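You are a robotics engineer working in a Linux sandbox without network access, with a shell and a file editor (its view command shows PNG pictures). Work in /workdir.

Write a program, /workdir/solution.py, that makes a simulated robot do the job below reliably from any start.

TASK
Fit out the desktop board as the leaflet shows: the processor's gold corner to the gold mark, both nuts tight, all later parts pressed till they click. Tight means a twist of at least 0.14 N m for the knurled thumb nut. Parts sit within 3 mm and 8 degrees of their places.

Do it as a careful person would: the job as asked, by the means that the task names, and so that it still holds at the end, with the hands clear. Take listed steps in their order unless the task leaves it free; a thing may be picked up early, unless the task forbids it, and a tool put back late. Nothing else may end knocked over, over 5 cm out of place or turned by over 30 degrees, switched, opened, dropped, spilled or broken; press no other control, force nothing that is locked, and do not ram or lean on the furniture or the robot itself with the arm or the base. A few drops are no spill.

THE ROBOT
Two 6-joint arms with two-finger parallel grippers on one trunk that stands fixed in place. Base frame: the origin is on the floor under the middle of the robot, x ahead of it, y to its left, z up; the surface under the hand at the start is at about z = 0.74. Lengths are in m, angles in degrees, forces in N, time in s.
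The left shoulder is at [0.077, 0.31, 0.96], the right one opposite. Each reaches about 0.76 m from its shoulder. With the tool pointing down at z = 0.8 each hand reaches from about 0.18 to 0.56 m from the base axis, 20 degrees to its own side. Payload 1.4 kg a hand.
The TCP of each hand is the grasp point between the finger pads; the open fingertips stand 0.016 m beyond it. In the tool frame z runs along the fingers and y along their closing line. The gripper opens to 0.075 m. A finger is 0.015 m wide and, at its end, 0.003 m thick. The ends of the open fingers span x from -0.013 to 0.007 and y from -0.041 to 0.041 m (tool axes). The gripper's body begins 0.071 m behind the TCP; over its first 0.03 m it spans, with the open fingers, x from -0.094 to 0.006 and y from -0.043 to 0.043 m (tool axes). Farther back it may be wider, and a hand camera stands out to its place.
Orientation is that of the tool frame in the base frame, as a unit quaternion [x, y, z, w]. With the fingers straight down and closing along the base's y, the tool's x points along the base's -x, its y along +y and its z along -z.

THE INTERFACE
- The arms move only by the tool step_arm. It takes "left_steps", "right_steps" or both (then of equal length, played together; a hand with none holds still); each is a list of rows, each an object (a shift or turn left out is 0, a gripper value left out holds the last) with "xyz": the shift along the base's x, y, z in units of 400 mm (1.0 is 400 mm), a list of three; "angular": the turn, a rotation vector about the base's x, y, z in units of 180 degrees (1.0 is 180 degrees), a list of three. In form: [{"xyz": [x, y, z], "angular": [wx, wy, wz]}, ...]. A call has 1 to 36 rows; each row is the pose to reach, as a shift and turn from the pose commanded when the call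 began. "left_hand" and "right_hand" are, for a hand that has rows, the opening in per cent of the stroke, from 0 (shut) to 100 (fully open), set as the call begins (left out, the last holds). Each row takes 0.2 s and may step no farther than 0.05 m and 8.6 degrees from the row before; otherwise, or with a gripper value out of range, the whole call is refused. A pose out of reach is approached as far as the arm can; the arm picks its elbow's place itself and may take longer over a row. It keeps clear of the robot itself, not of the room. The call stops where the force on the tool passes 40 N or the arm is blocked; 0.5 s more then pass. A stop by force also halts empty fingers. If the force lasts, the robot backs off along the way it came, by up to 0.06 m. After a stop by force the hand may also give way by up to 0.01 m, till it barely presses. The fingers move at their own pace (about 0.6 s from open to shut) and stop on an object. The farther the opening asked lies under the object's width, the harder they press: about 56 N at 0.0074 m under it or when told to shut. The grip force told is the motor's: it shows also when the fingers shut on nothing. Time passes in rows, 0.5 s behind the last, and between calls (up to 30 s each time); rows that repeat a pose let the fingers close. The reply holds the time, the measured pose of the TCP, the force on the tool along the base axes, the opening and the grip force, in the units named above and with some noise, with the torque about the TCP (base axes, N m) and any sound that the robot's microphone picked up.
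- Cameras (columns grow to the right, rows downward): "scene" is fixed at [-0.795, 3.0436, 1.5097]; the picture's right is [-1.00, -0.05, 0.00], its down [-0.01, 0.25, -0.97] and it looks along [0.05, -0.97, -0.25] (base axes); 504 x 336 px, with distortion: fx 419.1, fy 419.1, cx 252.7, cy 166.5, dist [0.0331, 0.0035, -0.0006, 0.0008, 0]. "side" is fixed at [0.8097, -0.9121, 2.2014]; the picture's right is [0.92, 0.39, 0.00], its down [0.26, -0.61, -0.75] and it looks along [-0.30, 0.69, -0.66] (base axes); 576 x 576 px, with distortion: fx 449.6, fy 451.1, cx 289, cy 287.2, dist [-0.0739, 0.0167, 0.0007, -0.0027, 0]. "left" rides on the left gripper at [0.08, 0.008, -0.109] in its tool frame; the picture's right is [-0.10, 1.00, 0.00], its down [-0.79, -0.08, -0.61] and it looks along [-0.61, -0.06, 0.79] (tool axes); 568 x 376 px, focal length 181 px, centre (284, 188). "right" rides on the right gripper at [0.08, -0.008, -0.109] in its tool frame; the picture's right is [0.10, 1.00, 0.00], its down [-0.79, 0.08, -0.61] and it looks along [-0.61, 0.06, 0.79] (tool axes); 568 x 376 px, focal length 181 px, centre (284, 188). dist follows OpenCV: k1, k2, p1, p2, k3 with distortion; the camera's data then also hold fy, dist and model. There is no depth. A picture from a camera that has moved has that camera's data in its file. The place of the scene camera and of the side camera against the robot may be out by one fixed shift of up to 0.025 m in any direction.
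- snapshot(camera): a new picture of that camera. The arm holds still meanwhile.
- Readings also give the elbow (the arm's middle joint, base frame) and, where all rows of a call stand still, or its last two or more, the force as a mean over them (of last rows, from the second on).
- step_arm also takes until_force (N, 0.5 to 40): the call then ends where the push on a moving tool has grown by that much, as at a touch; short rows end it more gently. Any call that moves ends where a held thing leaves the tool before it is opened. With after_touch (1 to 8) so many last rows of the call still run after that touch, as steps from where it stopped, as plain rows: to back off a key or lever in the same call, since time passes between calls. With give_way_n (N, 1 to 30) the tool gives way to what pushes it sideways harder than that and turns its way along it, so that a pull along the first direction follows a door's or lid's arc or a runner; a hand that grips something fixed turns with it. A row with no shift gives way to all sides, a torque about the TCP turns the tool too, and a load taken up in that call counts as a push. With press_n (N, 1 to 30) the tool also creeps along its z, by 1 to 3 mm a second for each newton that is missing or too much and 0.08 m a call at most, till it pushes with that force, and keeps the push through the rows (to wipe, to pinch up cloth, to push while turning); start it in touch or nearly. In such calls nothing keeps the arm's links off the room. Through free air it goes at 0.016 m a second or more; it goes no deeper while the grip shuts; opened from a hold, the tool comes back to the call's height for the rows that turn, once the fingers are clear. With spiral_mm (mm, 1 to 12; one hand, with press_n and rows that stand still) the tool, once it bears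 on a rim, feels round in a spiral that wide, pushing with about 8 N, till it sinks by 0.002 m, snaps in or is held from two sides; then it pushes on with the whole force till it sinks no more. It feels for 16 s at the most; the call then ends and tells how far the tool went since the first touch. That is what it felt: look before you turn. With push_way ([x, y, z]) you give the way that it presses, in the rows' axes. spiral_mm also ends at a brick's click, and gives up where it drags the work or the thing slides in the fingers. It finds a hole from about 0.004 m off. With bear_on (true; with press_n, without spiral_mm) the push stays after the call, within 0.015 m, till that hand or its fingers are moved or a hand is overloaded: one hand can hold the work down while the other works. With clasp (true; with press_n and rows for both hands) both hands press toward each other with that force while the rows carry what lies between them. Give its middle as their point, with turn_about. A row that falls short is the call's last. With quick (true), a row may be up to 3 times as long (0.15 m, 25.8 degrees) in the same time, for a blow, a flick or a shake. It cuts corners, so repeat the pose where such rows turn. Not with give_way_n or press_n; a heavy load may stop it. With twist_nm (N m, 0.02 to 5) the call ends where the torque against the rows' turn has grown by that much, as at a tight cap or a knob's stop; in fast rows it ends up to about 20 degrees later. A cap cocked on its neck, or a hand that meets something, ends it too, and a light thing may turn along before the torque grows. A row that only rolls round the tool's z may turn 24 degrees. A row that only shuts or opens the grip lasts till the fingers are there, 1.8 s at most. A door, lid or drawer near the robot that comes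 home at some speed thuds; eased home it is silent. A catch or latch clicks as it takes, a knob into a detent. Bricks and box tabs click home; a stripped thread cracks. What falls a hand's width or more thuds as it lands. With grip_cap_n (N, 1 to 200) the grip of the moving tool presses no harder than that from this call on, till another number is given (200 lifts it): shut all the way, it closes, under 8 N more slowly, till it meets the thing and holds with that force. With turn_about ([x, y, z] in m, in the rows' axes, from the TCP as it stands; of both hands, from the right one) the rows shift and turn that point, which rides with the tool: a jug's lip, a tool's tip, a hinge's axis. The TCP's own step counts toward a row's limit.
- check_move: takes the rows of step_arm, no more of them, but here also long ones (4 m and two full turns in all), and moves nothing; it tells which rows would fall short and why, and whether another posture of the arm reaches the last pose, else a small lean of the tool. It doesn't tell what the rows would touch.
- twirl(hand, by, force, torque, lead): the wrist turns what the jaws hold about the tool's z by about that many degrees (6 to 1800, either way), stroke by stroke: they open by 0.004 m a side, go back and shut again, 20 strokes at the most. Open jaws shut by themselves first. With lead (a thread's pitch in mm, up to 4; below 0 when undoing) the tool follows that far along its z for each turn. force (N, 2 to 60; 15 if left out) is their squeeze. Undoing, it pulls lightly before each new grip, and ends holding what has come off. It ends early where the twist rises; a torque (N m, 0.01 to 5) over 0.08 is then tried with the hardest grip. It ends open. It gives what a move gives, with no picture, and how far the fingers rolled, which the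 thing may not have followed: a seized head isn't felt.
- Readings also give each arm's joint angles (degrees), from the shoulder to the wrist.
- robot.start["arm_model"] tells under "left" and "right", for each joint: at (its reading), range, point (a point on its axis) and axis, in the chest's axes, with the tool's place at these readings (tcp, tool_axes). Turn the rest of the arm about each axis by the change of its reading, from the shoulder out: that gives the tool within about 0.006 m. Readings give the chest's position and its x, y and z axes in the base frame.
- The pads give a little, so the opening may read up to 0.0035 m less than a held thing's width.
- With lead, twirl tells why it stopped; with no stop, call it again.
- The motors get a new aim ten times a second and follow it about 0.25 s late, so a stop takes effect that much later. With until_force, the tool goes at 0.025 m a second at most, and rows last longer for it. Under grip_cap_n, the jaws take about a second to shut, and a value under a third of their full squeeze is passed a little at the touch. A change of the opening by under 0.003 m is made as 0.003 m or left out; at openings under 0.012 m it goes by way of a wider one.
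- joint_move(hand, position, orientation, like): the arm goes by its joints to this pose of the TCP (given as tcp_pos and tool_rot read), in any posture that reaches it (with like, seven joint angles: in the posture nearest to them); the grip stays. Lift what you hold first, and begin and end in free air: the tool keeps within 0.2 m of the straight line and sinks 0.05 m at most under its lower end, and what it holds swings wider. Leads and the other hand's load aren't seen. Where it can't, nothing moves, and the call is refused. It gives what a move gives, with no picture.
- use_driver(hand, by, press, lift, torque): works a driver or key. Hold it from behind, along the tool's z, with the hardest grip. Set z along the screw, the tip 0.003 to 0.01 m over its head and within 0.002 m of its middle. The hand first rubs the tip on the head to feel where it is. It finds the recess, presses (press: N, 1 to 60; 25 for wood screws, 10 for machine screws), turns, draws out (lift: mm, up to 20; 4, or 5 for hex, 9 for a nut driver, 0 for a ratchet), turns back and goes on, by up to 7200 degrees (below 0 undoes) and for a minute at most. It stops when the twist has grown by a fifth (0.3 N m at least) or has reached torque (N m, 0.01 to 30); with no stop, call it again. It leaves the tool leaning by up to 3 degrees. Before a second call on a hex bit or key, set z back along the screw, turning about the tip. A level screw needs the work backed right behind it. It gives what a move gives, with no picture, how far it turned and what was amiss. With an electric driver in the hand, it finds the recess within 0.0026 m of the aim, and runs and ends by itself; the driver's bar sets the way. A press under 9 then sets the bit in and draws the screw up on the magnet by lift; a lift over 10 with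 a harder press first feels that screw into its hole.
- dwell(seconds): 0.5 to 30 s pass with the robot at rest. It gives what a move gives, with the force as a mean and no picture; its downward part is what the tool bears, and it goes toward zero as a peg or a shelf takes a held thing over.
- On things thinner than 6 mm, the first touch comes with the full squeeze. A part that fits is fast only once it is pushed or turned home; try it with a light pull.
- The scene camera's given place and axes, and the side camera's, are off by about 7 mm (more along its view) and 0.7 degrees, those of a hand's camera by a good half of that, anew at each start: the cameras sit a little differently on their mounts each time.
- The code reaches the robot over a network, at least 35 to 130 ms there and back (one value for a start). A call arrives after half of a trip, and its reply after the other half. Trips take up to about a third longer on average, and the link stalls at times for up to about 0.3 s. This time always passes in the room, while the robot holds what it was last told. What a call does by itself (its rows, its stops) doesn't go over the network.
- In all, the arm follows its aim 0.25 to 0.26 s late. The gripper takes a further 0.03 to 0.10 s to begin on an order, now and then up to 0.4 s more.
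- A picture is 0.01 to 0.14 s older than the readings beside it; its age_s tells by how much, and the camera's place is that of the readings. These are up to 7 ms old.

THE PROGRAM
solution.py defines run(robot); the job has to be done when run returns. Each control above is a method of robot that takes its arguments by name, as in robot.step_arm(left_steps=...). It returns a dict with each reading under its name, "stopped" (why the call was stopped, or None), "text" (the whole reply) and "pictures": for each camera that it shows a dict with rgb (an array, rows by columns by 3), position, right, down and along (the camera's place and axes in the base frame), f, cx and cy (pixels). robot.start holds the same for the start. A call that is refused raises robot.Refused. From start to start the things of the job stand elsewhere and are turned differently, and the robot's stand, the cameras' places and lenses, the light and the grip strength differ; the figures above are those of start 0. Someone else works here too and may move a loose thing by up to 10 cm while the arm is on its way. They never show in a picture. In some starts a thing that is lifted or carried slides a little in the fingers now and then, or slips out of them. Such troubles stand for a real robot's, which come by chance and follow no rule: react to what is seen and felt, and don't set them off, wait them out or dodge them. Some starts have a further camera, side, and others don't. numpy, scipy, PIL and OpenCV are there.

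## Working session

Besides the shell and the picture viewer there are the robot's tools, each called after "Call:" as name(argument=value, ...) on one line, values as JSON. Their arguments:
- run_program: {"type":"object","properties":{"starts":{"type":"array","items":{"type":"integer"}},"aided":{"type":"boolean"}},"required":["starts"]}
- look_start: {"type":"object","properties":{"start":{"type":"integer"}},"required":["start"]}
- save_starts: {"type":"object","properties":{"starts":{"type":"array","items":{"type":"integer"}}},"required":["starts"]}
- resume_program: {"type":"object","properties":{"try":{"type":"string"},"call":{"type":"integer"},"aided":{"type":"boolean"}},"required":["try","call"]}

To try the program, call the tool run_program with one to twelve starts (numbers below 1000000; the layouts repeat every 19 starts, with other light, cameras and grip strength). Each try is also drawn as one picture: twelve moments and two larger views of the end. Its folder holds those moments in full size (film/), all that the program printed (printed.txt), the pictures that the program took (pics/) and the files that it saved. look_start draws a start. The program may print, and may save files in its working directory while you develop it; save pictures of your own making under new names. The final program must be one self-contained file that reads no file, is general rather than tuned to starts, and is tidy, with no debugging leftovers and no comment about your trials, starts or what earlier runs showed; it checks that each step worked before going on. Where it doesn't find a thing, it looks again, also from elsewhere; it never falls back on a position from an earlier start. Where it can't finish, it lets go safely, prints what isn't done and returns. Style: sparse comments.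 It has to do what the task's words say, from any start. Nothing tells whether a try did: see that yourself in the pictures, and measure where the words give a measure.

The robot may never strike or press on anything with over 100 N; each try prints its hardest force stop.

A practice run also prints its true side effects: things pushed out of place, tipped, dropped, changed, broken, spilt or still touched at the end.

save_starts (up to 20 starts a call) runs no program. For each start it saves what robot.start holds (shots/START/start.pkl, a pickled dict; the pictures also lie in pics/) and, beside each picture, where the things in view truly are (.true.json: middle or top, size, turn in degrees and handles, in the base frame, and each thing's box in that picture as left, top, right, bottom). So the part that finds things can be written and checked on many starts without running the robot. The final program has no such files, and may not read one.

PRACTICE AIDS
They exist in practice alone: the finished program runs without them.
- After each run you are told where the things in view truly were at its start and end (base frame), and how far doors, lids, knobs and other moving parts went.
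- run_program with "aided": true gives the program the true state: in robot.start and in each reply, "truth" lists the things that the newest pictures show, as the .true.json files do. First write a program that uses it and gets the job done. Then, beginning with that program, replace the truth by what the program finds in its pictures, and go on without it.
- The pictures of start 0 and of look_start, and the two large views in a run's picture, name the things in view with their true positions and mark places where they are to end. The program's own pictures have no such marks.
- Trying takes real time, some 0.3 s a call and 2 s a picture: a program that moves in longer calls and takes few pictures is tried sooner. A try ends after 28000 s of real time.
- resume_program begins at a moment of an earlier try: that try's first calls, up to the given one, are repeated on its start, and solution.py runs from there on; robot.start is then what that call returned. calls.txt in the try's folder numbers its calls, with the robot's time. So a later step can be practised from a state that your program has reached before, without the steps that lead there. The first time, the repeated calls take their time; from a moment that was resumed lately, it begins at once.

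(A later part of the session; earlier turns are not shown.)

```bash
cd /workdir && cat src/p_seat.py src/q_job.py
```

```text
# ---------------------------------------------------------------- seating

SEARCH = MM * np.array([(0, 0, 0)] * 2 + [(r * np.cos(a), r * np.sin(a), 0) for r, a in zip(
    0.6 * np.sqrt(np.arange(2, 24)), np.arange(22) * 137.5 * DEG)])
TIP = np.array([-0.75, 0, 14.6]) * MM
NUT_OPENING, PITCH, STROKE_STEP, LOOSE_TURNS, MOST_TURNS = 0.032, 0.0008, 6.9 * DEG, 5.9, 12


class Fitter(Handler):
    """Sets parts into their seats, presses them home and turns the nuts."""

    def line_up(self, hand, entry, terrain, board):
        """Brings the part just over its entry, so that the shoulder alone will lower it in. Tells the board's pose."""
        def miss():
            point = apply(board, entry[:3, 3])
            swing, gap = jacobian(hand.side, hand.q, point)[:3, 1], hand.load[:3, 3] - point
            note('line up', (gap - swing * gap[2] / swing[2])[:2], gap[2])
            return norm(gap - swing * gap[2] / swing[2]) + max(-gap[2], 0) + max(gap[2] - 0.008, 0)

        for tries in range(10):
            q = self.cal.readings(hand.side, board @ entry @ inv(hand.grasp.G[0]))
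            q[1] += 0.004 / jacobian(hand.side, q, apply(board, entry[:3, 3]))[2, 1]
            hand.run_in(self.cal.tool(hand.side, q), terrain)
            if miss() < 0.0011 + 0.0001 * tries:
                board = self.sight_seat(hand)[0]
                if miss() < 0.0007 + 0.0001 * tries:
                    break
        return board

    def seating(self, hand, seats, terrain):
        """The cost of bringing the held part home in its present grasp, if need be but for a last press, and the best seat."""
        for short in (0, 0.002):
            cost, twin = rate_seats(self.cal, hand.side, hand.grasp, shifted(seats, short * Z), terrain)
            if np.isfinite(cost[0]):
                break
        return cost + 1500 * short, twin[0]

    def present(self, hand, entry, terrain):
        """Holds the part over its entry, where both cameras make it out. Tells the board's pose."""
        self.go(hand, shifted(self.scene.board @ entry, 0.02 * Z) @ inv(hand.grasp.G[0]), terrain)
        tried = []
        for _ in range(3):
            self.watch(hand, shifted(hand.tool, -0.018 * Z), terrain, tried)
            board, fit = self.sight_seat(hand, True)
            if fit.sure or not self.watching:
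                break
            tried.append(hand.other.tool)
        if fit.look < 0.3:
            raise Stuck('the %s cannot be made out in the fingers' % hand.part.kind.name)
        return board

    def seat(self, hand, seat, terrain, offsets):
        """Tries to set the held part into a seat, which is given in the board's frame. Tells whether it went in and was let go."""
        part, kind = hand.part, hand.part.kind
        level = seat[2, 3] < part.seat[2, 3] + 1e-6
        depth = kind.entry if level else JUST_INSIDE
        entry, stop, first = shifted(seat, depth * Z), shifted(seat, kind.stop * Z), hand.grasp.G[0].copy()
        board = self.present(hand, entry, terrain)
        for offset in offsets:
            distance, angle = kind.apart(hand.grasp.G[0], first)
            if angle > 10 * DEG or (distance > 0.003 or angle > 4 * DEG) and np.isinf(self.seating(hand, (board @ seat)[None], terrain)[0]):
                break
            board = self.line_up(hand, shifted(entry, offset), terrain, board)
            point, clicks = apply(board, seat[:3, 3]), hand.clicks
            home = self.cal.readings(hand.side, board @ shifted(stop, offset) @ inv(hand.grasp.G[0]))
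            hand.push(5, point, hand.sink(hand.load[2, 3] - point[2] - depth + 0.001, point))
            hand.push(10, point, home)
            inside = hand.clicks > clicks
            if not inside:
                felt = hand.load[2, 3] - point[2] + 0.0023
                seen = self.sight_seat(hand)[0]
                miss = difference(hand.load, seen @ seat)
                note('peck', offset, felt, miss, hand.force)
                inside = (felt + 2 * miss[2]) / 3 < (depth + kind.stop) / 2 + 0.0005 and norm(miss[:2]) < 0.0025
            if inside and kind.clicks and level:
                hand.press(point, home, clicks)
            hand.relax(point)
            if inside and kind.clicks and level and hand.clicks == clicks:
                seen = self.sight_seat(hand)[0]
                miss = difference(hand.load, seen @ seat)
                inside = miss[2] < kind.entry - 0.0007 and norm(miss[:2]) < 0.002
                note('no click', miss, inside)
            if inside or hand.clicks > clicks:
                self.release(hand, self.scene.board @ (stop if level else part.seat), terrain, 'seated')
                part.fast, part.turns = hand.clicks > clicks, 0
                return True
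            hand.glide(shifted(hand.tool, (point[2] + depth + 0.01 - hand.load[2, 3]) * Z))
        hand.glide(shifted(hand.tool, 0.02 * Z))
        return False

    def sits(self, part, view):
        """Looks whether a part that was let go sits in its seat, or so that a press can bring it home."""
        scene, kind, views = self.scene, part.kind, [view]
        high, askew = (kind.entry, 8 * DEG) if kind.clicks else (min(kind.entry / 2, 0.003), 3.5 * DEG)
        while True:
            view, hand = views[-1], self.hands[views[-1].side]
            fit = self.board_in(hand, view)
            board = fit.T if fit.share > 0.5 else scene.board
            shift = board @ inv(scene.board)
            T, around = shift @ part.T, [(model, shift @ T) for model, T in scene.around([part])]
            doubts, both = [lying_doubt(part, T, *doubt) for doubt in ((0.7, 1.5, 2, 2), (4, 3, 8, 8))], [view] + self.side_views(hand, board)
            fit = seek(kind, T, *doubts, both, lambda v: v.hand + around)
            miss = fit.T[:3, 3] - T[:3, 3]
            for view in both: note('sits', '%.2f/%.2f/%.1f' % (fit.look, fit.share, fit.seen) + '!' * fit.surprise, difference(fit.T, T), view=view, show=[(part.model, fit.T)])
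            if fit.sure and norm(miss[:2]) < 0.002 and miss[2] < high and kind.apart(fit.T, T)[1] < askew:
                return True
            more = self.close_up(part, views) if len(views) < 3 else []
            if not more:
                break
            views += more
        part.T, part.state = inv(shift) @ fit.T if fit.sure else part.T, 'astray'
        return False

    def press_home(self, part):
        """Presses on a part with the shut fingers till it clicks. Tells the hand that did."""
        terrain, found = self.scene.terrain(), []
        top = part.T[:3, 3].copy()
        top[2] = terrain.height(top, 2)
        yaw, tilt, roll = [g.ravel() * DEG for g in np.meshgrid(np.arange(-30, 31, 15), np.arange(-20, 56, 5), np.arange(-90, 91, 30))]
        for hand in self.hands.values():
            R = pointing(np.arctan2(*(top - shoulder(hand.side))[1::-1]) + yaw, tilt, roll)
            T = pose(R, top - R @ TIP + np.outer(abs(R[:, 2, :2]) @ (0.00625, 0.0027), Z))
            room = np.minimum(*[self.cal.reach(hand.side, shifted(T, rise * Z))[1] for rise in (0, 0.02)])
            free = terrain.clearance(shifted(T, 0.005 * Z), hand_balls(0)[12:])
            cost = np.where((room > DEG) & (free > 0.003), 2 * lack(room, 12 * DEG) + 2 * lack(free, 0.008), np.inf)
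            cost += abs(tilt) + 0.3 * abs(roll) + abs(yaw * tilt) + 2 * norm(top - shoulder(hand.side))
            found.append((cost.min(), hand, T[cost.argmin()]))
        cost, hand, T = min(found, key=lambda f: f[0])
        if not np.isfinite(cost):
            raise Stuck('the %s is out of reach for a press' % part.kind.name)
        self.go(hand, shifted(T, 0.02 * Z), terrain, 0)
        fit, clicks = self.board_in(hand, self.look(hand)), hand.clicks
        if fit.share > 0.5:
            T = fit.T @ inv(self.scene.board) @ T
        for tries in range(4):
            hand.run_in(shifted(T, 0.004 * Z), terrain)
            if norm(hand.tool[:2, 3] - T[:2, 3]) < 0.0015:
                break
        point = apply(T, TIP)
        home = hand.sink(hand.tool[2, 3] - T[2, 3], point)
        hand.push(8, point, home)
        hand.press(point, home, clicks)
        for force in (35, 42):
            if hand.clicks == clicks:
                hand.shove(force, point, home)
        hand.relax(point)
        hand.glide(shifted(hand.tool, 0.02 * Z))
        part.fast = hand.clicks > clicks
        note('pressed', hand.side, T, part.fast)
        return hand

    def strokes(self, part, home):
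        """The hand that can turn a nut the farthest at one go, and its poses in the nut's frame from first to last."""
        terrain, found = self.scene.terrain([part]), []
        for hand, depth, tilt in itertools.product(self.hands.values(), (0.012, 0.009, 0.006), np.arange(-20, 51, 5) * DEG):
            radial = np.arctan2(*(home[:3, 3] - shoulder(hand.side))[1::-1])
            R = pointing(radial + np.arange(22, -23, -1) * STROKE_STEP, tilt)
            T = pose(R, home[:3, 3] + (part.model.high[2] - depth) * Z - R @ ANCHOR)
            room = np.minimum(*[self.cal.reach(hand.side, shifted(T, rise * Z))[1] for rise in (0, 0.03)])
            free = terrain.clearance(T, hand_balls(NUT_OPENING))
            ease = np.minimum(room / (20 * DEG), free / 0.008)
            for count in (7, 11, 15, 19):
                least = np.lib.stride_tricks.sliding_window_view(ease, count).min(1)
                if least.max() > 0.2:
                    worth = np.log(count) - 2 * lack(least.max(), 1) + 60 * depth - 0.4 * abs(tilt)
                    found.append((worth, hand, inv(home) @ T[least.argmax():][:count]))
        if not found:
            raise Stuck('the nut is out of reach')
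        return max(found, key=lambda f: f[0])[1:]

    def screw(self, part, most):
        """Turns a nut stroke by stroke, till it has made so many turns or is tight."""
        home = self.scene.board @ part.seat
        hand, stroke = self.strokes(part, home)
        terrain, stops = self.scene.terrain(), 0
        height = lambda: max(part.kind.stop - PITCH * part.turns, 0)
        note('strokes', hand.side, len(stroke), home @ stroke[0])
        self.go(hand, shifted(home @ stroke[0], (height() + 0.03) * Z), terrain, NUT_OPENING)
        fit = self.board_in(hand, self.look(hand))
        place = pose(home[:3, :3], apply(fit.T, part.seat[:3, 3])) if fit.share > 0.5 else home
        hand.run_in(shifted(place @ stroke[0], height() * Z), terrain, -Z, 0.02)
        while True:
            path = [self.cal.readings(hand.side, T) for T in shifted(place @ stroke, height() * Z)]
            gap = hand.tool[:3, 3] - self.cal.tool(hand.side, path[0])[:3, 3]
            if not hand.shut() or hand.opening < 0.012:
                part.state = 'astray'
                break
            start = hand.tool
            aims = [aim + hand.bearing(-3 * Z, place[:3, 3], q) - hand.aim_for(q) for aim, q in zip(hand.ahead(path), path[1:])]
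            reply = hand.drive(aims, twist_nm=0.2 + 0.08 * stops)
            turned = -difference(hand.tool, start)[5]
            part.turns += turned / (2 * np.pi)
            note('stroke', gap, hand.opening, turned / DEG, reply[hand.side + '_ft_torque'][2] * 100, part.turns)
            stops = stops + 1 if 'torque' in (reply['stopped'] or '') else 0
            part.fast = stops >= (2 if part.turns > LOOSE_TURNS - 0.3 else 4)
            if part.fast or part.turns > most:
                break
            back = path[:max(int(turned / STROKE_STEP), 1)][::-1]
            hand.drive([hand.aim_for(hand.q)] * 3 + hand.ahead([hand.q] + back), opening=NUT_OPENING)
        hand.drive([hand.aim_for(hand.q)] * 3, opening=NUT_OPENING)
        hand.glide(shifted(hand.tool, 0.035 * Z))
        part.T = shifted(home, height() * Z)
        if part.turns > MOST_TURNS:
            part.state = 'astray'


# ---------------------------------------------------------------- the job

class Job(Fitter):
    def fetch(self, part):
        """Picks a part up. Tells the hand that holds it."""
        for hand in self.hands.values():
            if hand.part is part:
                return hand
        if any(hand.part for hand in self.hands.values()):
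            raise Stuck('a hand is not free')
        for _ in range(5):
            self.locate(part)
            hand = self.pick(part, self.planner(part))
            if hand:
                return hand
        part.decoys.append(part.middle)
        part.lose(part.middle)
        raise Stuck('the %s could not be picked up' % part.kind.name)

    def arrange(self, hand):
        """Passes the part on till a hand can seat it. Tells that hand, the seat that it can reach, and the terrain."""
        part, misses = hand.part, 0
        planner = self.planner(part)
        for _ in range(6):
            self.in_hand(hand, [hand.look()], self.scene.around())
            cost, twin = self.seating(hand, planner.seats, planner.terrain)
            step = planner.best({hand.side: (hand.grasp, np.zeros(1), cost)})
            note('next', cost, step.cost, step.taker is not None)
            if step.side is None or misses > 2:
                break
            if step.taker is None:
                return hand, part.seat @ part.kind.seatings[twin], planner.terrain
            if self.hand_over(hand, step, planner.terrain):
                hand = hand.other
            else:
                planner.grasps.shun(step.taker.G[0])
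                planner, misses = self.planner(part), misses + 1
        raise Stuck('there is no way to get the %s to its place' % part.kind.name)

    def insert(self, part):
        """Brings a part into its seat and lets go of it."""
        hand = self.fetch(part)
        for offsets in np.split(SEARCH, 3):
            hand, seat, terrain = self.arrange(hand)
            if self.seat(hand, seat, terrain, offsets):
                if not part.fast and self.sits(part, hand.look()):
                    part.fast = not part.kind.clicks and not part.kind.stop
                return
        self.grasps(part.kind).shun(hand.grasp.G[0])
        raise Stuck('the %s does not go into its place' % part.kind.name)

    def waits(self, part):
        """Whether a nut is run down and has to wait for the other one, so that the cooler stays level."""
        fellows = [p for p in self.scene.parts if p.kind is part.kind and p.state != 'seated']
        return part.state == 'seated' and part.turns > LOOSE_TURNS and bool(fellows)

    def fasten(self, part):
        if part.kind.stop:
            alone = any(p.kind is part.kind and p.state != 'seated' for p in self.scene.parts)
            return self.screw(part, LOOSE_TURNS if alone else MOST_TURNS)
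        for _ in range(2):
            hand = self.press_home(part)
            if part.fast or not self.sits(part, hand.look()):
                return
        part.state = 'astray'

    def free_hands(self):
        for hand in list(self.hands.values()) * 2:
            try:
                if hand.part is not None:
                    self.lay_down(hand)
            except Slipped:
                self.mislay(hand)
            except Exception as trouble:
                note('STUCK', trouble if isinstance(trouble, Stuck) else traceback.format_exc()[-700:])
                print('The %s hand cannot let go: %s' % (hand.side, trouble))

    def mislay(self, hand):
        """Gives up a part that has left the fingers."""
        part, place = hand.part, apply(hand.load, hand.part.model.middle)
        note('SLIP', part.kind.name, hand.load)
        hand.part = None
        part.lose(np.r_[place[:2], TABLE_Z + 0.01])
        hand.glide(shifted(hand.tool, 0.02 * Z))

    def fit_part(self, part):
        """Some tries to bring a part into its seat and make it fast."""
        for _ in range(3):
            if part.fast or self.waits(part):
                return
            try:
                if part.state != 'seated':
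                    self.insert(part)
                if part.state == 'seated' and not part.fast:
                    self.fasten(part)
            except Slipped as slip:
                self.mislay(slip.hand)
            except Exception as trouble:
                note('STUCK', trouble if isinstance(trouble, Stuck) else traceback.format_exc()[-700:])
                print('Trouble with the %s: %s' % (part.kind.name, trouble))
                self.free_hands()

    def work(self):
        self.survey()
        for step in self.steps:
            parts = [part for part in self.scene.parts if part.kind in step]
            for part in parts * 3:
                self.fit_part(part)
            if not all(part.fast for part in parts):
                raise Stuck('a step of the leaflet could not be finished')

    def withdraw(self):
        """Lets go of everything and takes the hands out of the way."""
        for hand in self.hands.values():
            try:
                self.free_hands()
                hand.park(self.scene.terrain() if self.scene else Terrain([], 0.83))
            except Exception as trouble:
                print('The %s hand stays where it is: %s' % (hand.side, trouble))


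def run(robot):
    job = Job(robot)
    try:
        job.work()
    except Exception as trouble:
        print('Stopped:', trouble)
    job.withdraw()
    undone = [part.kind.name for part in job.scene.parts if not part.fast] if job.scene else ['everything']
    print('Not done: ' + ', '.join(undone) if undone else 'The board is fitted out.')
```

```bash
cd /workdir && cat src/g_terrain.py src/i_kinds.py src/k_grasp.py src/l_plan.py
```

```text
# ---------------------------------------------------------------- room for the hands

class Terrain:
    """The height of everything on the table and of the robot's trunk, and how far points are from it."""

    CORNER, PITCH, SHAPE = np.array([0.08, -0.8]), 0.0015, (620, 1040)
    RADII = np.array([0, 1.5, 3, 4.5, 7.5, 12, 18, 24, 33, 45]) * MM

    def __init__(self, things, level=TABLE_Z):
        height = np.full(self.SHAPE, level, np.float32)
        bodies = [apply(T, s.corners) for model, T in things for s in model.solids if s.hard] + [s.corners for s in TRUNK]
        for corners in sorted(bodies, key=lambda c: c[:, 2].max()):
            if corners[:, 2].max() > level:
                outline = cv2.convexHull(np.round((corners[:, 1::-1] - self.CORNER[::-1]) / self.PITCH * 16).astype(np.int32))
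                cv2.fillConvexPoly(height, outline, float(corners[:, 2].max()), shift=4)
        levels = [height]
        for step in np.round(np.diff(self.RADII) / self.PITCH).astype(int):
            levels.append(cv2.dilate(levels[-1], cv2.getStructuringElement(cv2.MORPH_ELLIPSE, (2 * step + 1,) * 2)))
        self.levels = np.stack(levels, -1)
        self.reach = np.r_[0, (self.RADII[1:] + self.RADII[:-1]) / 2].astype(np.float32)

    def height(self, points, level=0):
        cells = np.clip(np.round((points[..., :2] - self.CORNER) / self.PITCH).astype(int), 0, np.subtract(self.SHAPE, 1))
        return self.levels[cells[..., 0], cells[..., 1], level]

    def distance(self, points):
        """Negative within things."""
        above = points[..., 2:].astype(np.float32) - self.height(points, slice(None))
        beside = np.hypot(self.reach, np.maximum(above, 0)).min(-1)
        return np.where(above[..., 0] < 0, above[..., 0], np.minimum(beside, self.RADII[-1]))

    def clearance(self, poses, balls):
        """The least distance of balls, given as x, y, z and radius, at each of the poses."""
        return (self.distance(apply(poses, balls[..., :3])) - balls[..., 3]).min(-1)

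    def headroom(self, poses, balls):
        """As clearance, but allowing for things that lie on the table unknown."""
        points = apply(poses, balls[..., :3])
        return (np.minimum(self.distance(points), points[..., 2] - TABLE_Z - 0.025) - balls[..., 3]).min(-1)


def finger_outline():
    z, back, inner, outer = np.array(FINGER)[::-1].T
    points = []
    for level in (15, 11, 7, 2, -4, -12, -21, -31, -42, -54):
        rear = np.interp(level, z, back)
        for x in np.linspace(rear, 5.5, 3 + int(-rear / 22)):
            for y in (np.interp(level, z, inner), np.interp(level, z, outer))[7 < level < 15:]:
                points += [(x, s * y, level, 0) for s in (1, -1)]
    return np.array(points) * MM


def body_outline():
    """The gripper's body, the camera with its bracket, and the wrist."""
    points = [(x, y, -71, 0) for x in np.linspace(-94, 6, 6) for y in np.linspace(-43, 43, 5)]
    points += [(x, y, -101, 0) for x in (-94, -44, 6) for y in (-44, 0, 44)]
    points += [(87, 0, -118, 19), (62, 0, -133, 10), (35, 0, -149, 10), (8, 0, -160, 14)]
    points += [(-44 + 24 * np.cos(a), 24 * np.sin(a), z, 16) for a in np.arange(6) * np.pi / 3 for z in (-125, -165, -200)]
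    return np.array(points) * MM


LINK_RADIUS = 0.05
FINGER_BALLS, BODY_BALLS = finger_outline(), body_outline()
SLIDER_BALLS = MM * np.array([(x, y, z, 0) for x in (-78, -50, -22, 6) for y in (-26, 26) for z in (-62, -76)])


def opened(balls, opening):
    return balls + np.sign(balls) * (0, 0.5, 0, 0) * np.asarray(opening)[..., None, None]


def hand_balls(opening):
    return np.vstack([opened(FINGER_BALLS, opening), opened(SLIDER_BALLS, opening), BODY_BALLS])


def hand_distance(points, opening, slack=0):
    """How far points in the tool frame are from the fingers, which may open by slack, and from the rest of the hand."""
    x, y, z = np.moveaxis(points, -1, 0) / np.float32(MM)
    y = abs(y)
    gap = y - opening / MM / 2
    outer = np.maximum(5.3 - 0.18 * z, 2.5 - 0.41 * z) + slack / MM / 2
    finger = np.max([x - 5.5, 0.66 * z - 0.75 * x - 14.9, z - 15, -76 - z, -gap, gap - outer], 0)
    body = np.max([x - 14, -94 - x, np.minimum(y - 44, gap - 26 - slack / MM / 2), z + 60, -230 - z], 0)
    camera = np.max([x - 106, -x, y - 20, z + 99, -175 - z], 0)
    return finger * MM, np.minimum(body, camera) * MM


def link_balls(side, q):
    """Balls of LINK_RADIUS along the upper arm and the forearm."""
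    origins = chain(side, q)[1]
    return np.stack([origins[..., j, :] * (1 - t) + origins[..., j + 1, :] * t
                     for j in (1, 2) for t in (0.25, 0.5, 0.75, 1)] + [origins[..., 4, :]], -2)


# ---------------------------------------------------------------- the leaflet

RESTS = {'up': np.eye(3), 'front': ry(-np.pi / 2), 'back': ry(np.pi / 2), 'left': rx(-np.pi / 2), 'right': rx(np.pi / 2),
         'down': rx(np.pi)}


HOMES = {'memory stick': (0, (-75.5, 33.8, 6), (-75.5, 80.3, 6)), 'video card': (0, (144.5, -6.5, 6)), 'clock cell': (0, (76, -79, 5)),
         'processor': (1, (-36, 67, 13)), 'socket frame': (1, (-29, -60, 13)), 'stick drive': (1, (43, 51.5, 13)),
         'drive heat sink': (1, (47, -59, 13))}


DIAGONALS = [(1, 2, angle) for angle in (-35, -25, 25, 35)]
LEANS, JUST_INSIDE = (-26, -18, -10, 0, 10, 18, 26), 0.0034


class Kind:
    """A kind of part. turns: how often it fits in a full turn. entry: its height over the seat at the first touch.

    Its rests are named after the side that lies below, the usual ones before the bar. body: its shape for grasps.
    skews: slanted grasps that hold it. plain: its look without fine ribs. tab: which of its solids can be pinched alone.
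    leans: the angles at which it may be let go just inside its seat, for a press to bring it home."""

    def __init__(self, name, solids, seats, turns, entry, rests, body=None, skews=(), plain=None, tab=None, leans=()):
        self.name, self.model, self.turns, self.entry = name, Model(solids), turns, entry * MM
        self.seats = [pose(p=np.array(seat) * MM) for seat in seats]
        self.skin, self.radius = Skin(self.model), norm(self.model.high - self.model.middle)
        self.rests = {name: RESTS[name] for name in rests.replace('|', '').split()}
        self.clicks = name not in ('processor', 'socket frame', 'cooler', 'thumb nut')
        self.stop = 0.005 if name == 'thumb nut' else 0
        self.usual = rests.split('|')[0].split()
        self.body, self.skews = body or [solid for solid in solids if solid.hard], skews
        self.plain, self.tab = Model(plain) if plain else self.model, tab and solids[tab]
        self.twins = pose(rz(np.arange(turns or 24) * 2 * np.pi / (turns or 24)))
        tipped = [pose(ry(a), (-0.0017 * np.sin(a), 0, self.model.high[0] * abs(np.sin(a)) + self.entry - JUST_INSIDE)) @ self.twins
                  for a in np.radians(leans)]
        self.seatings = np.vstack([self.twins] + tipped)
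        self.hull = np.vstack([solid.corners for solid in self.body] + [self.skin.points[::4]])

    def apart(self, A, B):
        """The distance and the angle between two poses, as far as they can be told apart."""
        turned = A[:3, :3].T @ B[:3, :3]
        cosine = (np.einsum('nij,ij->n', self.twins[:, :3, :3], turned).max() - 1) / 2 if self.turns else turned[2, 2]
        return norm(apply(A, self.model.middle) - apply(B, self.model.middle)), np.arccos(np.clip(cosine, -1, 1))

    def lying(self, rest, yaw, at):
        """Poses on a rest, with the part's middle over the given points and its lowest corner on their level."""
        R = RESTS[rest]
        drop = ((self.model.corners - self.model.middle) @ R[2]).min()
        R = rz(yaw) @ R
        return pose(R, at - drop * Z - R @ self.model.middle)


def leaflet():
    return [
        [Kind('processor', processor(), [(*SOCKET, 3)], 1, 2.7, 'up |', [box(40, 40, (0, 7), SILVER)])],
        [Kind('socket frame', socket_frame(), [(*SOCKET, 0)], 2, 5.7, 'up |', [box(74, 58, (0, 8), RED)])],
        [Kind('cooler', cooler(), [(*SOCKET, 10)], 2, 17.5, 'up | front')],
        [Kind('thumb nut', nut(), [(*at, 17) for at in STUDS], 0, 14.5, 'up | front down')],
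        [Kind('fan', fan(), [(*SOCKET, 40)], 4, 3.5, 'up | down')],
        [Kind('square heat sink', square_sink(), [(62, 38, 1.5)], 4, 2.5, 'up | front down', [box(36, 36, (0, 15), GOLD)]),
         Kind('long heat sink', long_sink(), [(-109, 18, 1), (-109, -48, 1)], 2, 2.5, 'front | up down', [box(14, 56, (0, 24), GREY)],
              plain=long_sink_outline())],
        [Kind('clock cell', cell(), [(18, 50, 1)], 2, 7.5, 'up | front'),
         Kind('stick drive', drive(), [(14, -20, 2)], 1, 7, 'up |', leans=LEANS)],
        [Kind('drive heat sink', drive_sink(), [(14, -20, 5.5)], 2, 3.5, 'up | front', leans=LEANS)],
        [Kind('memory stick', memory(), [(-42, 86, 1.5), (-42, 106, 1.5)], 1, 4.5, 'up | left right')],
        [Kind('security module', security(), [(104, 66, 1.2)], 2, 5, 'front | up left down', None, DIAGONALS),
         Kind('buzzer', buzzer(), [(104, 102, 1)], 0, 3.3, 'front | up down'),
         Kind('start button', start_button(), [(62, 98, 1.2)], 2, 5, 'front | up left down', None, DIAGONALS),
         Kind('wireless module', wireless(), [(58, -14, 1.2)], 2, 5, 'front | up left', None, DIAGONALS)],
        [Kind('network card', network_card(), [(54, -70, 1.2)], 1, 5, 'front | back up', tab=3)],
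        [Kind('video card', video_card(), [(108, -50, 1.2)], 1, 5, 'up | front back', tab=2)]]


class Part:
    """One part: its pose, if known. Its state is home, loose, held, astray on the board, or seated."""

    def __init__(self, kind, number):
        self.kind, self.model, homes = kind, kind.model, HOMES.get(kind.name)
        self.home, self.state = homes and (homes[0], homes[1 + number]), 'home' if homes else 'loose'
        self.T, self.last, self.trust, self.fast = None, None, 0, False
        self.seat, self.turns, self.decoys = kind.seats[number], 0, []

    def lose(self, place):
        self.T, self.last, self.state, self.trust = None, place, 'loose', 0

    @property
    def middle(self):
        return apply(self.T, self.model.middle)


# ---------------------------------------------------------------- ways to hold a part

ANCHOR = np.array([-1, 0, 12]) * MM
WIDEST = 0.0695


def lack(value, enough):
    return np.maximum(1 - value / enough, 0) ** 2


def finger_face():
    """Points of a finger's inner face as x, setback and z. The pad's come first, then a guard around it."""
    pad = [(x, 0, z) for z in np.arange(13.6, -9, -2) for x in np.arange(4.5, -8, -2.4)]
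    guard = [(x, 1.3, z) for z in np.arange(17, -13, -5) for x in (8, 0.88 * z - 23)] + [(x, 1.3, 17) for x in (-4, 0, 4)]
    guard += [(x, 1.3 - 0.05 * (z + 12), z) for z in np.arange(-12, -60, -9) for x in np.linspace(7, 0.88 * z - 22, 5)]
    return np.array(pad + guard) * MM, len(pad)


def anchors(low, high, narrow):
    """Places for the fingertip on a face: along its middle lines, at its corners and along its long edges."""
    insets = np.array([-1, 1.5, 4, 7, 12]) * MM
    middle, half = (low + high) / 2, (high - low) / 2
    steps = [[s * (h - inset) for inset in insets if inset < h - MM for s in (1, -1)] * (not thin)
             for h, thin in zip(half, narrow)]
    places = [(0, 0)] + [(u, 0) for u in steps[0]] + [(0, v) for v in steps[1]]
    places += [(u, v) for u in steps[0][2:8] for v in steps[1][2:8] if abs(half[0] - abs(u) - half[1] + abs(v)) < MM]
    for k in (0, 1):
        if half[k] > 0.025:
            places += [(along, across)[::1 - 2 * k] for along in half[k] * np.array([-0.6, 0.6]) for across in steps[1 - k][2::]]
    return middle + np.array(places)


class Grasps:
    """Poses of a part in the tool frame, each with the fingers' distance, a cost, and how much farther they may open."""

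    def __init__(self, G, width, cost, play):
        self.G, self.width, self.cost, self.play = G, width, cost, play

    def __getitem__(self, index):
        return Grasps(self.G[index], self.width[index], self.cost[index], self.play[index])

    def __len__(self):
        return len(self.cost)

    def shun(self, G):
        """Makes the grasps dear that are like one that failed."""
        alike = (self.G[:, :3, :3] * G[:3, :3]).sum((1, 2)) > 1 + 2 * np.cos(22 * DEG)
        self.cost = self.cost + 4 * alike * (norm(apply(self.G @ inv(G), ANCHOR) - ANCHOR) < 0.012)

    def leaning(self, angle):
        """Deep grasps on a standing card's top edge, come at aslant. The card swings square as the fingers shut."""
        at = apply(inv(self.G), ANCHOR - 0.005 * Z)
        fits = (abs(self.G[:, 1, 0]) > 0.99) & (self.G[:, 2, 2] < -0.85) & (abs(at[:, 2] - 0.057) < 0.004)
        swing = pose(ry(angle), at - at @ ry(angle).T)
        return Grasps(self.G @ swing, self.width + 0.03 * abs(angle), np.where(fits, self.cost + 1 + abs(angle), np.inf), self.play)


def tools_on(solid, axis, skews=()):
    """Sets of the tool's poses with the fingers on both sides of a solid, each with its extra cost."""
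    low, high, across = solid.corners.min(0), solid.corners.max(0), [(axis + 1) % 3, (axis + 2) % 3]
    round_about = np.argmax(abs(solid.normals[-1])) if len(solid.corners) > 16 else None
    spots = anchors(low[across], high[across], [round_about not in (None, axis, k) for k in across])
    places = np.tile((low + high) / 2, (len(spots), 1))
    places[:, across] = spots
    square = np.roll(np.eye(3), axis - 1, 0) @ ry(np.arange(0, 360, 5) * DEG)
    square = np.vstack([square, square @ rz(np.pi)])
    for about, skew in [(0, 0)] + [s[1:] for s in skews if s[0] == axis]:
        R = turn(about, skew * DEG) @ (square[square[:, 2, 2] < -0.2] if skew else square)
        yield pose(R[:, None], places - (R @ ANCHOR)[:, None]).reshape(-1, 4, 4), 1.2 * bool(skew)


def grasps_of(kind):
    found = [close_on(kind, kind.body, *tools) for axis in np.flatnonzero(np.ptp(kind.body[0].corners, axis=0) < WIDEST)
             for tools in tools_on(kind.body[0], axis, kind.skews)]
    if kind.tab:
        G, width, cost, _ = close_on(kind, [kind.tab], *next(tools_on(kind.tab, 1)))
        guarded = np.vstack([FINGER_BALLS + shift for shift in MM * np.array([(2, 0, 1.5, 0), (-2, 0, 1.5, 0)])])
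        play, free = np.zeros(len(G)), np.arange(len(G))
        for slack in np.arange(0.004, 0.0161, 0.001):
            points = np.float32(apply(inv(G[free]), opened(guarded, width.min() + slack)[:, :3]))
            for solid in kind.body:
                if solid is not kind.tab:
                    beside = (points @ np.float32(solid.normals.T) > np.float32(solid.offsets + 0.0003)).any(-1).all(-1)
                    points, free = points[beside], free[beside]
            play[free] = slack
        found.append([a[play > 0.0045] for a in (G, width, cost + 0.5 + 2 * lack(play, 0.012), play)])
    return Grasps(*[np.concatenate(a) for a in zip(*found)])


def close_on(kind, solids, tools, extra):
    """Shuts the fingers from poses in the part's frame, and keeps the grasps that hold."""
    face, pads = finger_face()
    origins, way = np.float32(apply(tools, face * (1, 0, 1))), np.float32(tools[:, :3, 1])
    sides = np.full((2,) + origins.shape[:2], -1, np.float32)
    for solid in solids:
        slope = (way @ np.float32(solid.normals.T) + np.float32(1e-7)).T[..., None]
        crossings = np.moveaxis(np.float32(solid.offsets) - origins @ np.float32(solid.normals.T), -1, 0) / slope
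        ends = np.where(slope > 0, crossings, 1).min(0), np.where(slope < 0, -crossings, 1).min(0)
        np.maximum(sides, np.array(ends) - np.float32(face[:, 1]), out=sides, where=ends[0] + ends[1] > 0)
    stops = sides.max(2)
    touch = (sides[..., :pads] > stops[..., None] - 0.001) & (stops[..., None] > -1)
    count, width = touch.sum(2), stops.sum(0)
    spots = touch @ face[:pads] / np.maximum(count, 1)[..., None]
    slant = (norm(spots[0] - spots[1]) - 0.002) / np.maximum(width, MM)
    G = inv(shifted(tools, way * (stops[0] - stops[1])[:, None] / 2))
    depth = np.minimum(0.0146 - face[:pads, 2], np.minimum(0.009 - face[:pads, 0], face[:pads, 0] + 0.012))
    hold = np.minimum((touch * depth).max(2).min(0), 0.007)
    keep = (count.min(0) >= 4) & (hold > 0.0025) & (slant < 0.5) & (width < WIDEST)
    G, width, spots = G[keep], width[keep], spots.mean(0)[keep]
    lever = norm((apply(G, kind.model.middle) - spots) * (1, 0, 1))
    cost = extra + 10 / count.min(0)[keep] + ((0.007 - hold[keep]) / 0.003) ** 2 + lever / 0.04 + 2 * np.maximum(slant[keep], 0)
    outline = np.vstack([kind.model.corners[::1 + len(kind.model.corners) // 60], kind.skin.points[::12]])
    keep = hand_distance(apply(G, outline), width[:, None])[1].min(1) > 0.004
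    return G[keep], width[keep], cost[keep], np.minimum(0.075 - width[keep], 0.016)


# ---------------------------------------------------------------- planning

PICKING, HANDING, LETTING_GO = 0.008, 0.012, 0.005
STAND_OFF, HAND_OVER = 0.05, 2.5


def meeting_poses(side):
    """Poses of the giving hand in the air between the two arms."""
    draw = np.random.default_rng(0).uniform
    q = draw((-58, 0, -45, -70, -70, -110), (-20, 60, 50, 75, 70, 110), (120000, 6)) * DEG * (SIDE[side], 1, 1, 1, 1, 1)
    T = fk(side, q)
    return T[(abs(T[:, :3, 3] - (0.39, 0, 0.93)) < (0.08, 0.1, 0.08)).all(1) & (T[:, 2, 2] < 0.35)][:5000]


MEETINGS = {side: meeting_poses(side) for side in SIDE}


def in_view(kind, load, eyes, hands, terrain=None):
    """For each camera's place, the share of a part that it sees past some hands, given as pose and opening."""
    marks, normals = apply(load, kind.skin.points[::7]), kind.skin.normals[::7] @ load[:3, :3].T
    back = eyes[:, None] - marks
    ray = marks[:, None] + back[:, :, None] * np.geomspace(0.02, 0.8, 14)[:, None]
    free = np.all([np.minimum(*hand_distance(apply(inv(tool), ray), opening)).min(2) > 0 for tool, opening in hands], 0)
    if terrain is not None:
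        free &= (ray[..., 2] > terrain.height(ray)).all(2)
    facing = np.maximum((back * normals).sum(2) / norm(back) / norm(normals), 0)
    return (facing * free).mean(1) / np.maximum(facing.mean(1), np.sqrt(0.25 * facing.mean(1)))


def rate_stations(cal, side, grasps, poses, terrain, slack, loose=None, slant=0.55, extra=0):
    """For each grasp the cost of holding the part at the best of some poses, and which pose that is."""
    cost = np.full((len(poses), len(grasps)), np.inf)
    upward = poses[:, 2, :3] @ grasps.G[:, 1:3, :3].transpose(1, 2, 0)
    at, held = np.nonzero((upward[1] < 0.05) & (abs(upward[0]) < slant))
    tools = poses[at] @ inv(grasps.G[held])
    room = cal.reach(side, tools)[1]
    ok = np.flatnonzero(room > 0.5 * DEG)
    fingers = opened(FINGER_BALLS, grasps.width[held[ok]] + slack)
    free = terrain.clearance(shifted(tools[ok], 0.0007 * Z), fingers[:, :40]) >= 0
    ok, fingers = ok[free], fingers[free]
    near = terrain.clearance(shifted(tools[ok], 0.003 * Z), fingers)
    far = np.minimum(terrain.clearance(tools[ok], BODY_BALLS),
                     terrain.clearance(tools[ok], opened(SLIDER_BALLS, grasps.width[held[ok]] + slack)))
    total = 2 * lack(room[ok], 9 * DEG) + 2 * lack(near, 0.0065) + 2 * lack(far, 0.016) + 0.6 * (1 + tools[ok, 2, 2])
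    if loose is not None:
        total += 8 * lack(np.minimum(loose.clearance(tools[ok], fingers), loose.clearance(tools[ok], BODY_BALLS) - 0.006), 0.013)
    cost[at[ok], held[ok]] = np.where((near > 0) & (far > 0.003), total, np.inf)
    cost += np.reshape(extra, (-1, 1))
    return cost.min(0), cost.argmin(0)


def rate_seats(cal, side, grasps, seats, terrain):
    lean, short = norm(seats[:, 2, :2] - seats[0, 2, :2]), norm(seats[:, :3, 3] - seats[0, :3, 3]) > 0
    return rate_stations(cal, side, grasps, seats, terrain, LETTING_GO, extra=1.5 * short + 10 * lean)


def hands_apart(first, second):
    """The least distance between two hands that hold one part, with a discount on that of their bodies."""
    gaps = []
    for one, other in ((first, second), (second, first)):
        M = np.float32(one.G @ inv(other.G))
        balls = [opened(FINGER_BALLS[:12], other.width), opened(FINGER_BALLS[::3], other.width + HANDING),
                 opened(FINGER_BALLS[1::3], other.width + HANDING), opened(SLIDER_BALLS[::3], other.width + HANDING)]
        width = np.float32(one.width)[:, None]
        fingers, body = hand_distance(apply(M, np.float32(np.concatenate(balls, 1)[..., :3])), width, HANDING)
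        bodies = np.minimum(*hand_distance(apply(M, np.float32(BODY_BALLS[::2, :3])), width, HANDING)) - BODY_BALLS[::2, 3]
        gaps += [fingers.min(1), body.min(1) / 2.5, bodies.min(1) / 2.5]
    return np.min(gaps, 0)


def rate_pairs(first, second):
    facing = (first.G[:, 2, :3] * second.G[:, 2, :3]).sum(1)
    cost, ok = np.full(len(facing), np.inf), np.flatnonzero(facing < 0.55)
    if len(ok):
        gap = hands_apart(first[ok], second[ok])
        cost[ok] = np.where(gap > 0.0022, HAND_OVER + 6 * lack(gap, 0.007) + 2 * np.maximum(facing[ok], 0), np.inf)
    return cost


def varied(cost, most):
    """Some of the cheaper choices, not all alike."""
    noisy = cost - 0.7 * np.random.default_rng(0).gumbel(size=len(cost))
    chosen = np.union1d(np.argsort(noisy)[:most], np.argsort(cost)[:most // 10])
    return chosen[np.isfinite(cost[chosen])]


class Step:
    """A grasp of one arm and what comes next: the seat, or the meeting at which the other arm takes over."""

    def __init__(self, side, grasp, cost, meeting=None, taker=None):
        self.side, self.grasp, self.cost, self.meeting, self.taker = side, grasp, cost, meeting, taker


class Planner:
    """Finds the grasps by which a part gets to its seat: one, or two or three with hand-overs in the air."""

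    def __init__(self, cal, kind, grasps, seats, terrain):
        self.cal, self.kind, self.grasps, self.seats, self.terrain = cal, kind, grasps, seats, terrain
        self.ends = {side: rate_seats(cal, side, grasps, seats, terrain)[0] + grasps.cost for side in SIDE}
        self.relays = {}

    def takers(self, side, relayed):
        """Grasps with the cost of all that follows them: the seating, or else one more hand-over."""
        if not relayed:
            chosen = varied(self.ends[side], 250)
            return self.grasps[chosen], self.ends[side][chosen]
        if side not in self.relays:
            middle, last = varied(self.grasps.cost, 300), varied(self.ends[OTHER[side]], 70)
            i, j = np.indices((len(middle), len(last))).reshape(2, -1)
            cost = rate_pairs(self.grasps[middle[i]], self.grasps[last[j]]) + self.ends[OTHER[side]][last[j]]
            cost = cost.reshape(len(middle), -1).min(1, initial=np.inf) + self.grasps.cost[middle] + 1
            self.relays[side] = self.grasps[middle], cost
        return self.relays[side]

    def meeting(self, side, given, taken):
        """The cost of the best pose in the air for a hand-over, and the giver's pose there."""
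        givers, across = MEETINGS[side], given.G[0] @ inv(taken.G[0])
        ready = across @ pose(p=-STAND_OFF * Z)
        eye = (ready @ self.cal.mount(OTHER[side]))[None, :3, 3]
        seen = in_view(self.kind, given.G[0], eye, [(np.eye(4), given.width[0]), (ready, taken.width[0] + HANDING)])[0]
        if seen < 0.25:
            return np.inf, None
        takers = givers @ across
        qa, qb = self.cal.reach(side, givers), self.cal.reach(OTHER[side], takers)
        backed = self.cal.reach(OTHER[side], takers @ pose(p=-STAND_OFF * Z))[1]
        room = np.min([qa[1], qb[1], backed, 72 * DEG - abs(qb[0][:, 0])], 0)
        cost = 2 * lack(room, 35 * DEG) + 0.3 * (2 + givers[:, 2, 2] + takers[:, 2, 2]) + abs(givers[:, 2, 3] - 0.87) * 4
        cost += 5 * lack(seen, 0.8) + 3 * lack(np.minimum(givers[:, 0, 3], takers[:, 0, 3]) - 0.28, 0.1)
        ok = np.argsort(np.where(room > 7 * DEG, cost, np.inf))[:min(120, (room > 7 * DEG).sum())]
        links = link_balls(side, qa[0][ok]), link_balls(OTHER[side], qb[0][ok])
        gaps = [norm(links[0][:, :, None] - links[1][:, None]).min((1, 2)) - 2 * LINK_RADIUS]
        for tools, balls in ((givers[ok], links[1]), (takers[ok], links[0])):
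            gaps += [np.minimum(*hand_distance(apply(inv(tools), balls), 0.075)).min(1) - LINK_RADIUS,
                     self.terrain.clearance(shifted(tools, -0.01 * Z), hand_balls(0.075))]
        ok = ok[np.min(gaps, 0) > 0.02]
        return (cost[ok[0]], givers[ok[0]]) if len(ok) else (np.inf, None)

    def best(self, starts):
        """The best first step. starts: for each arm the grasps it can begin with, their costs, and those of seating."""
        best = Step(None, None, np.inf)
        for side, (grasps, cost, seating) in starts.items():
            k = np.argmin(cost + seating)
            if cost[k] + seating[k] < best.cost:
                best = Step(side, grasps[[k]], cost[k] + seating[k])
        for relayed in (False, True):
            for side, (grasps, cost, _) in starts.items():
                if cost.min() + (HAND_OVER + 1.5) * (1 + relayed) < best.cost:
                    chosen = varied(cost, 250)
                    best = self.handing(side, grasps[chosen], cost[chosen], *self.takers(OTHER[side], relayed), best)
        return best

    def handing(self, side, givers, before, takers, after, best):
        total = (before[:, None] + after).ravel()
        order = np.argsort(total)[:np.isfinite(total).sum()]
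        for first in range(0, len(order), 2500):
            batch = order[first:first + 2500]
            if total[batch[0]] + HAND_OVER + 1 > best.cost:
                break
            i, j = np.divmod(batch, len(after))
            cost = total[batch] + rate_pairs(givers[i], takers[j])
            for k in varied(cost, 10):
                if cost[k] + 0.6 < best.cost:
                    extra, meeting = self.meeting(side, givers[i[[k]]], takers[j[[k]]])
                    if cost[k] + extra < best.cost:
                        best = Step(side, givers[i[[k]]], cost[k] + extra, meeting, takers[j[[k]]])
        return best
```

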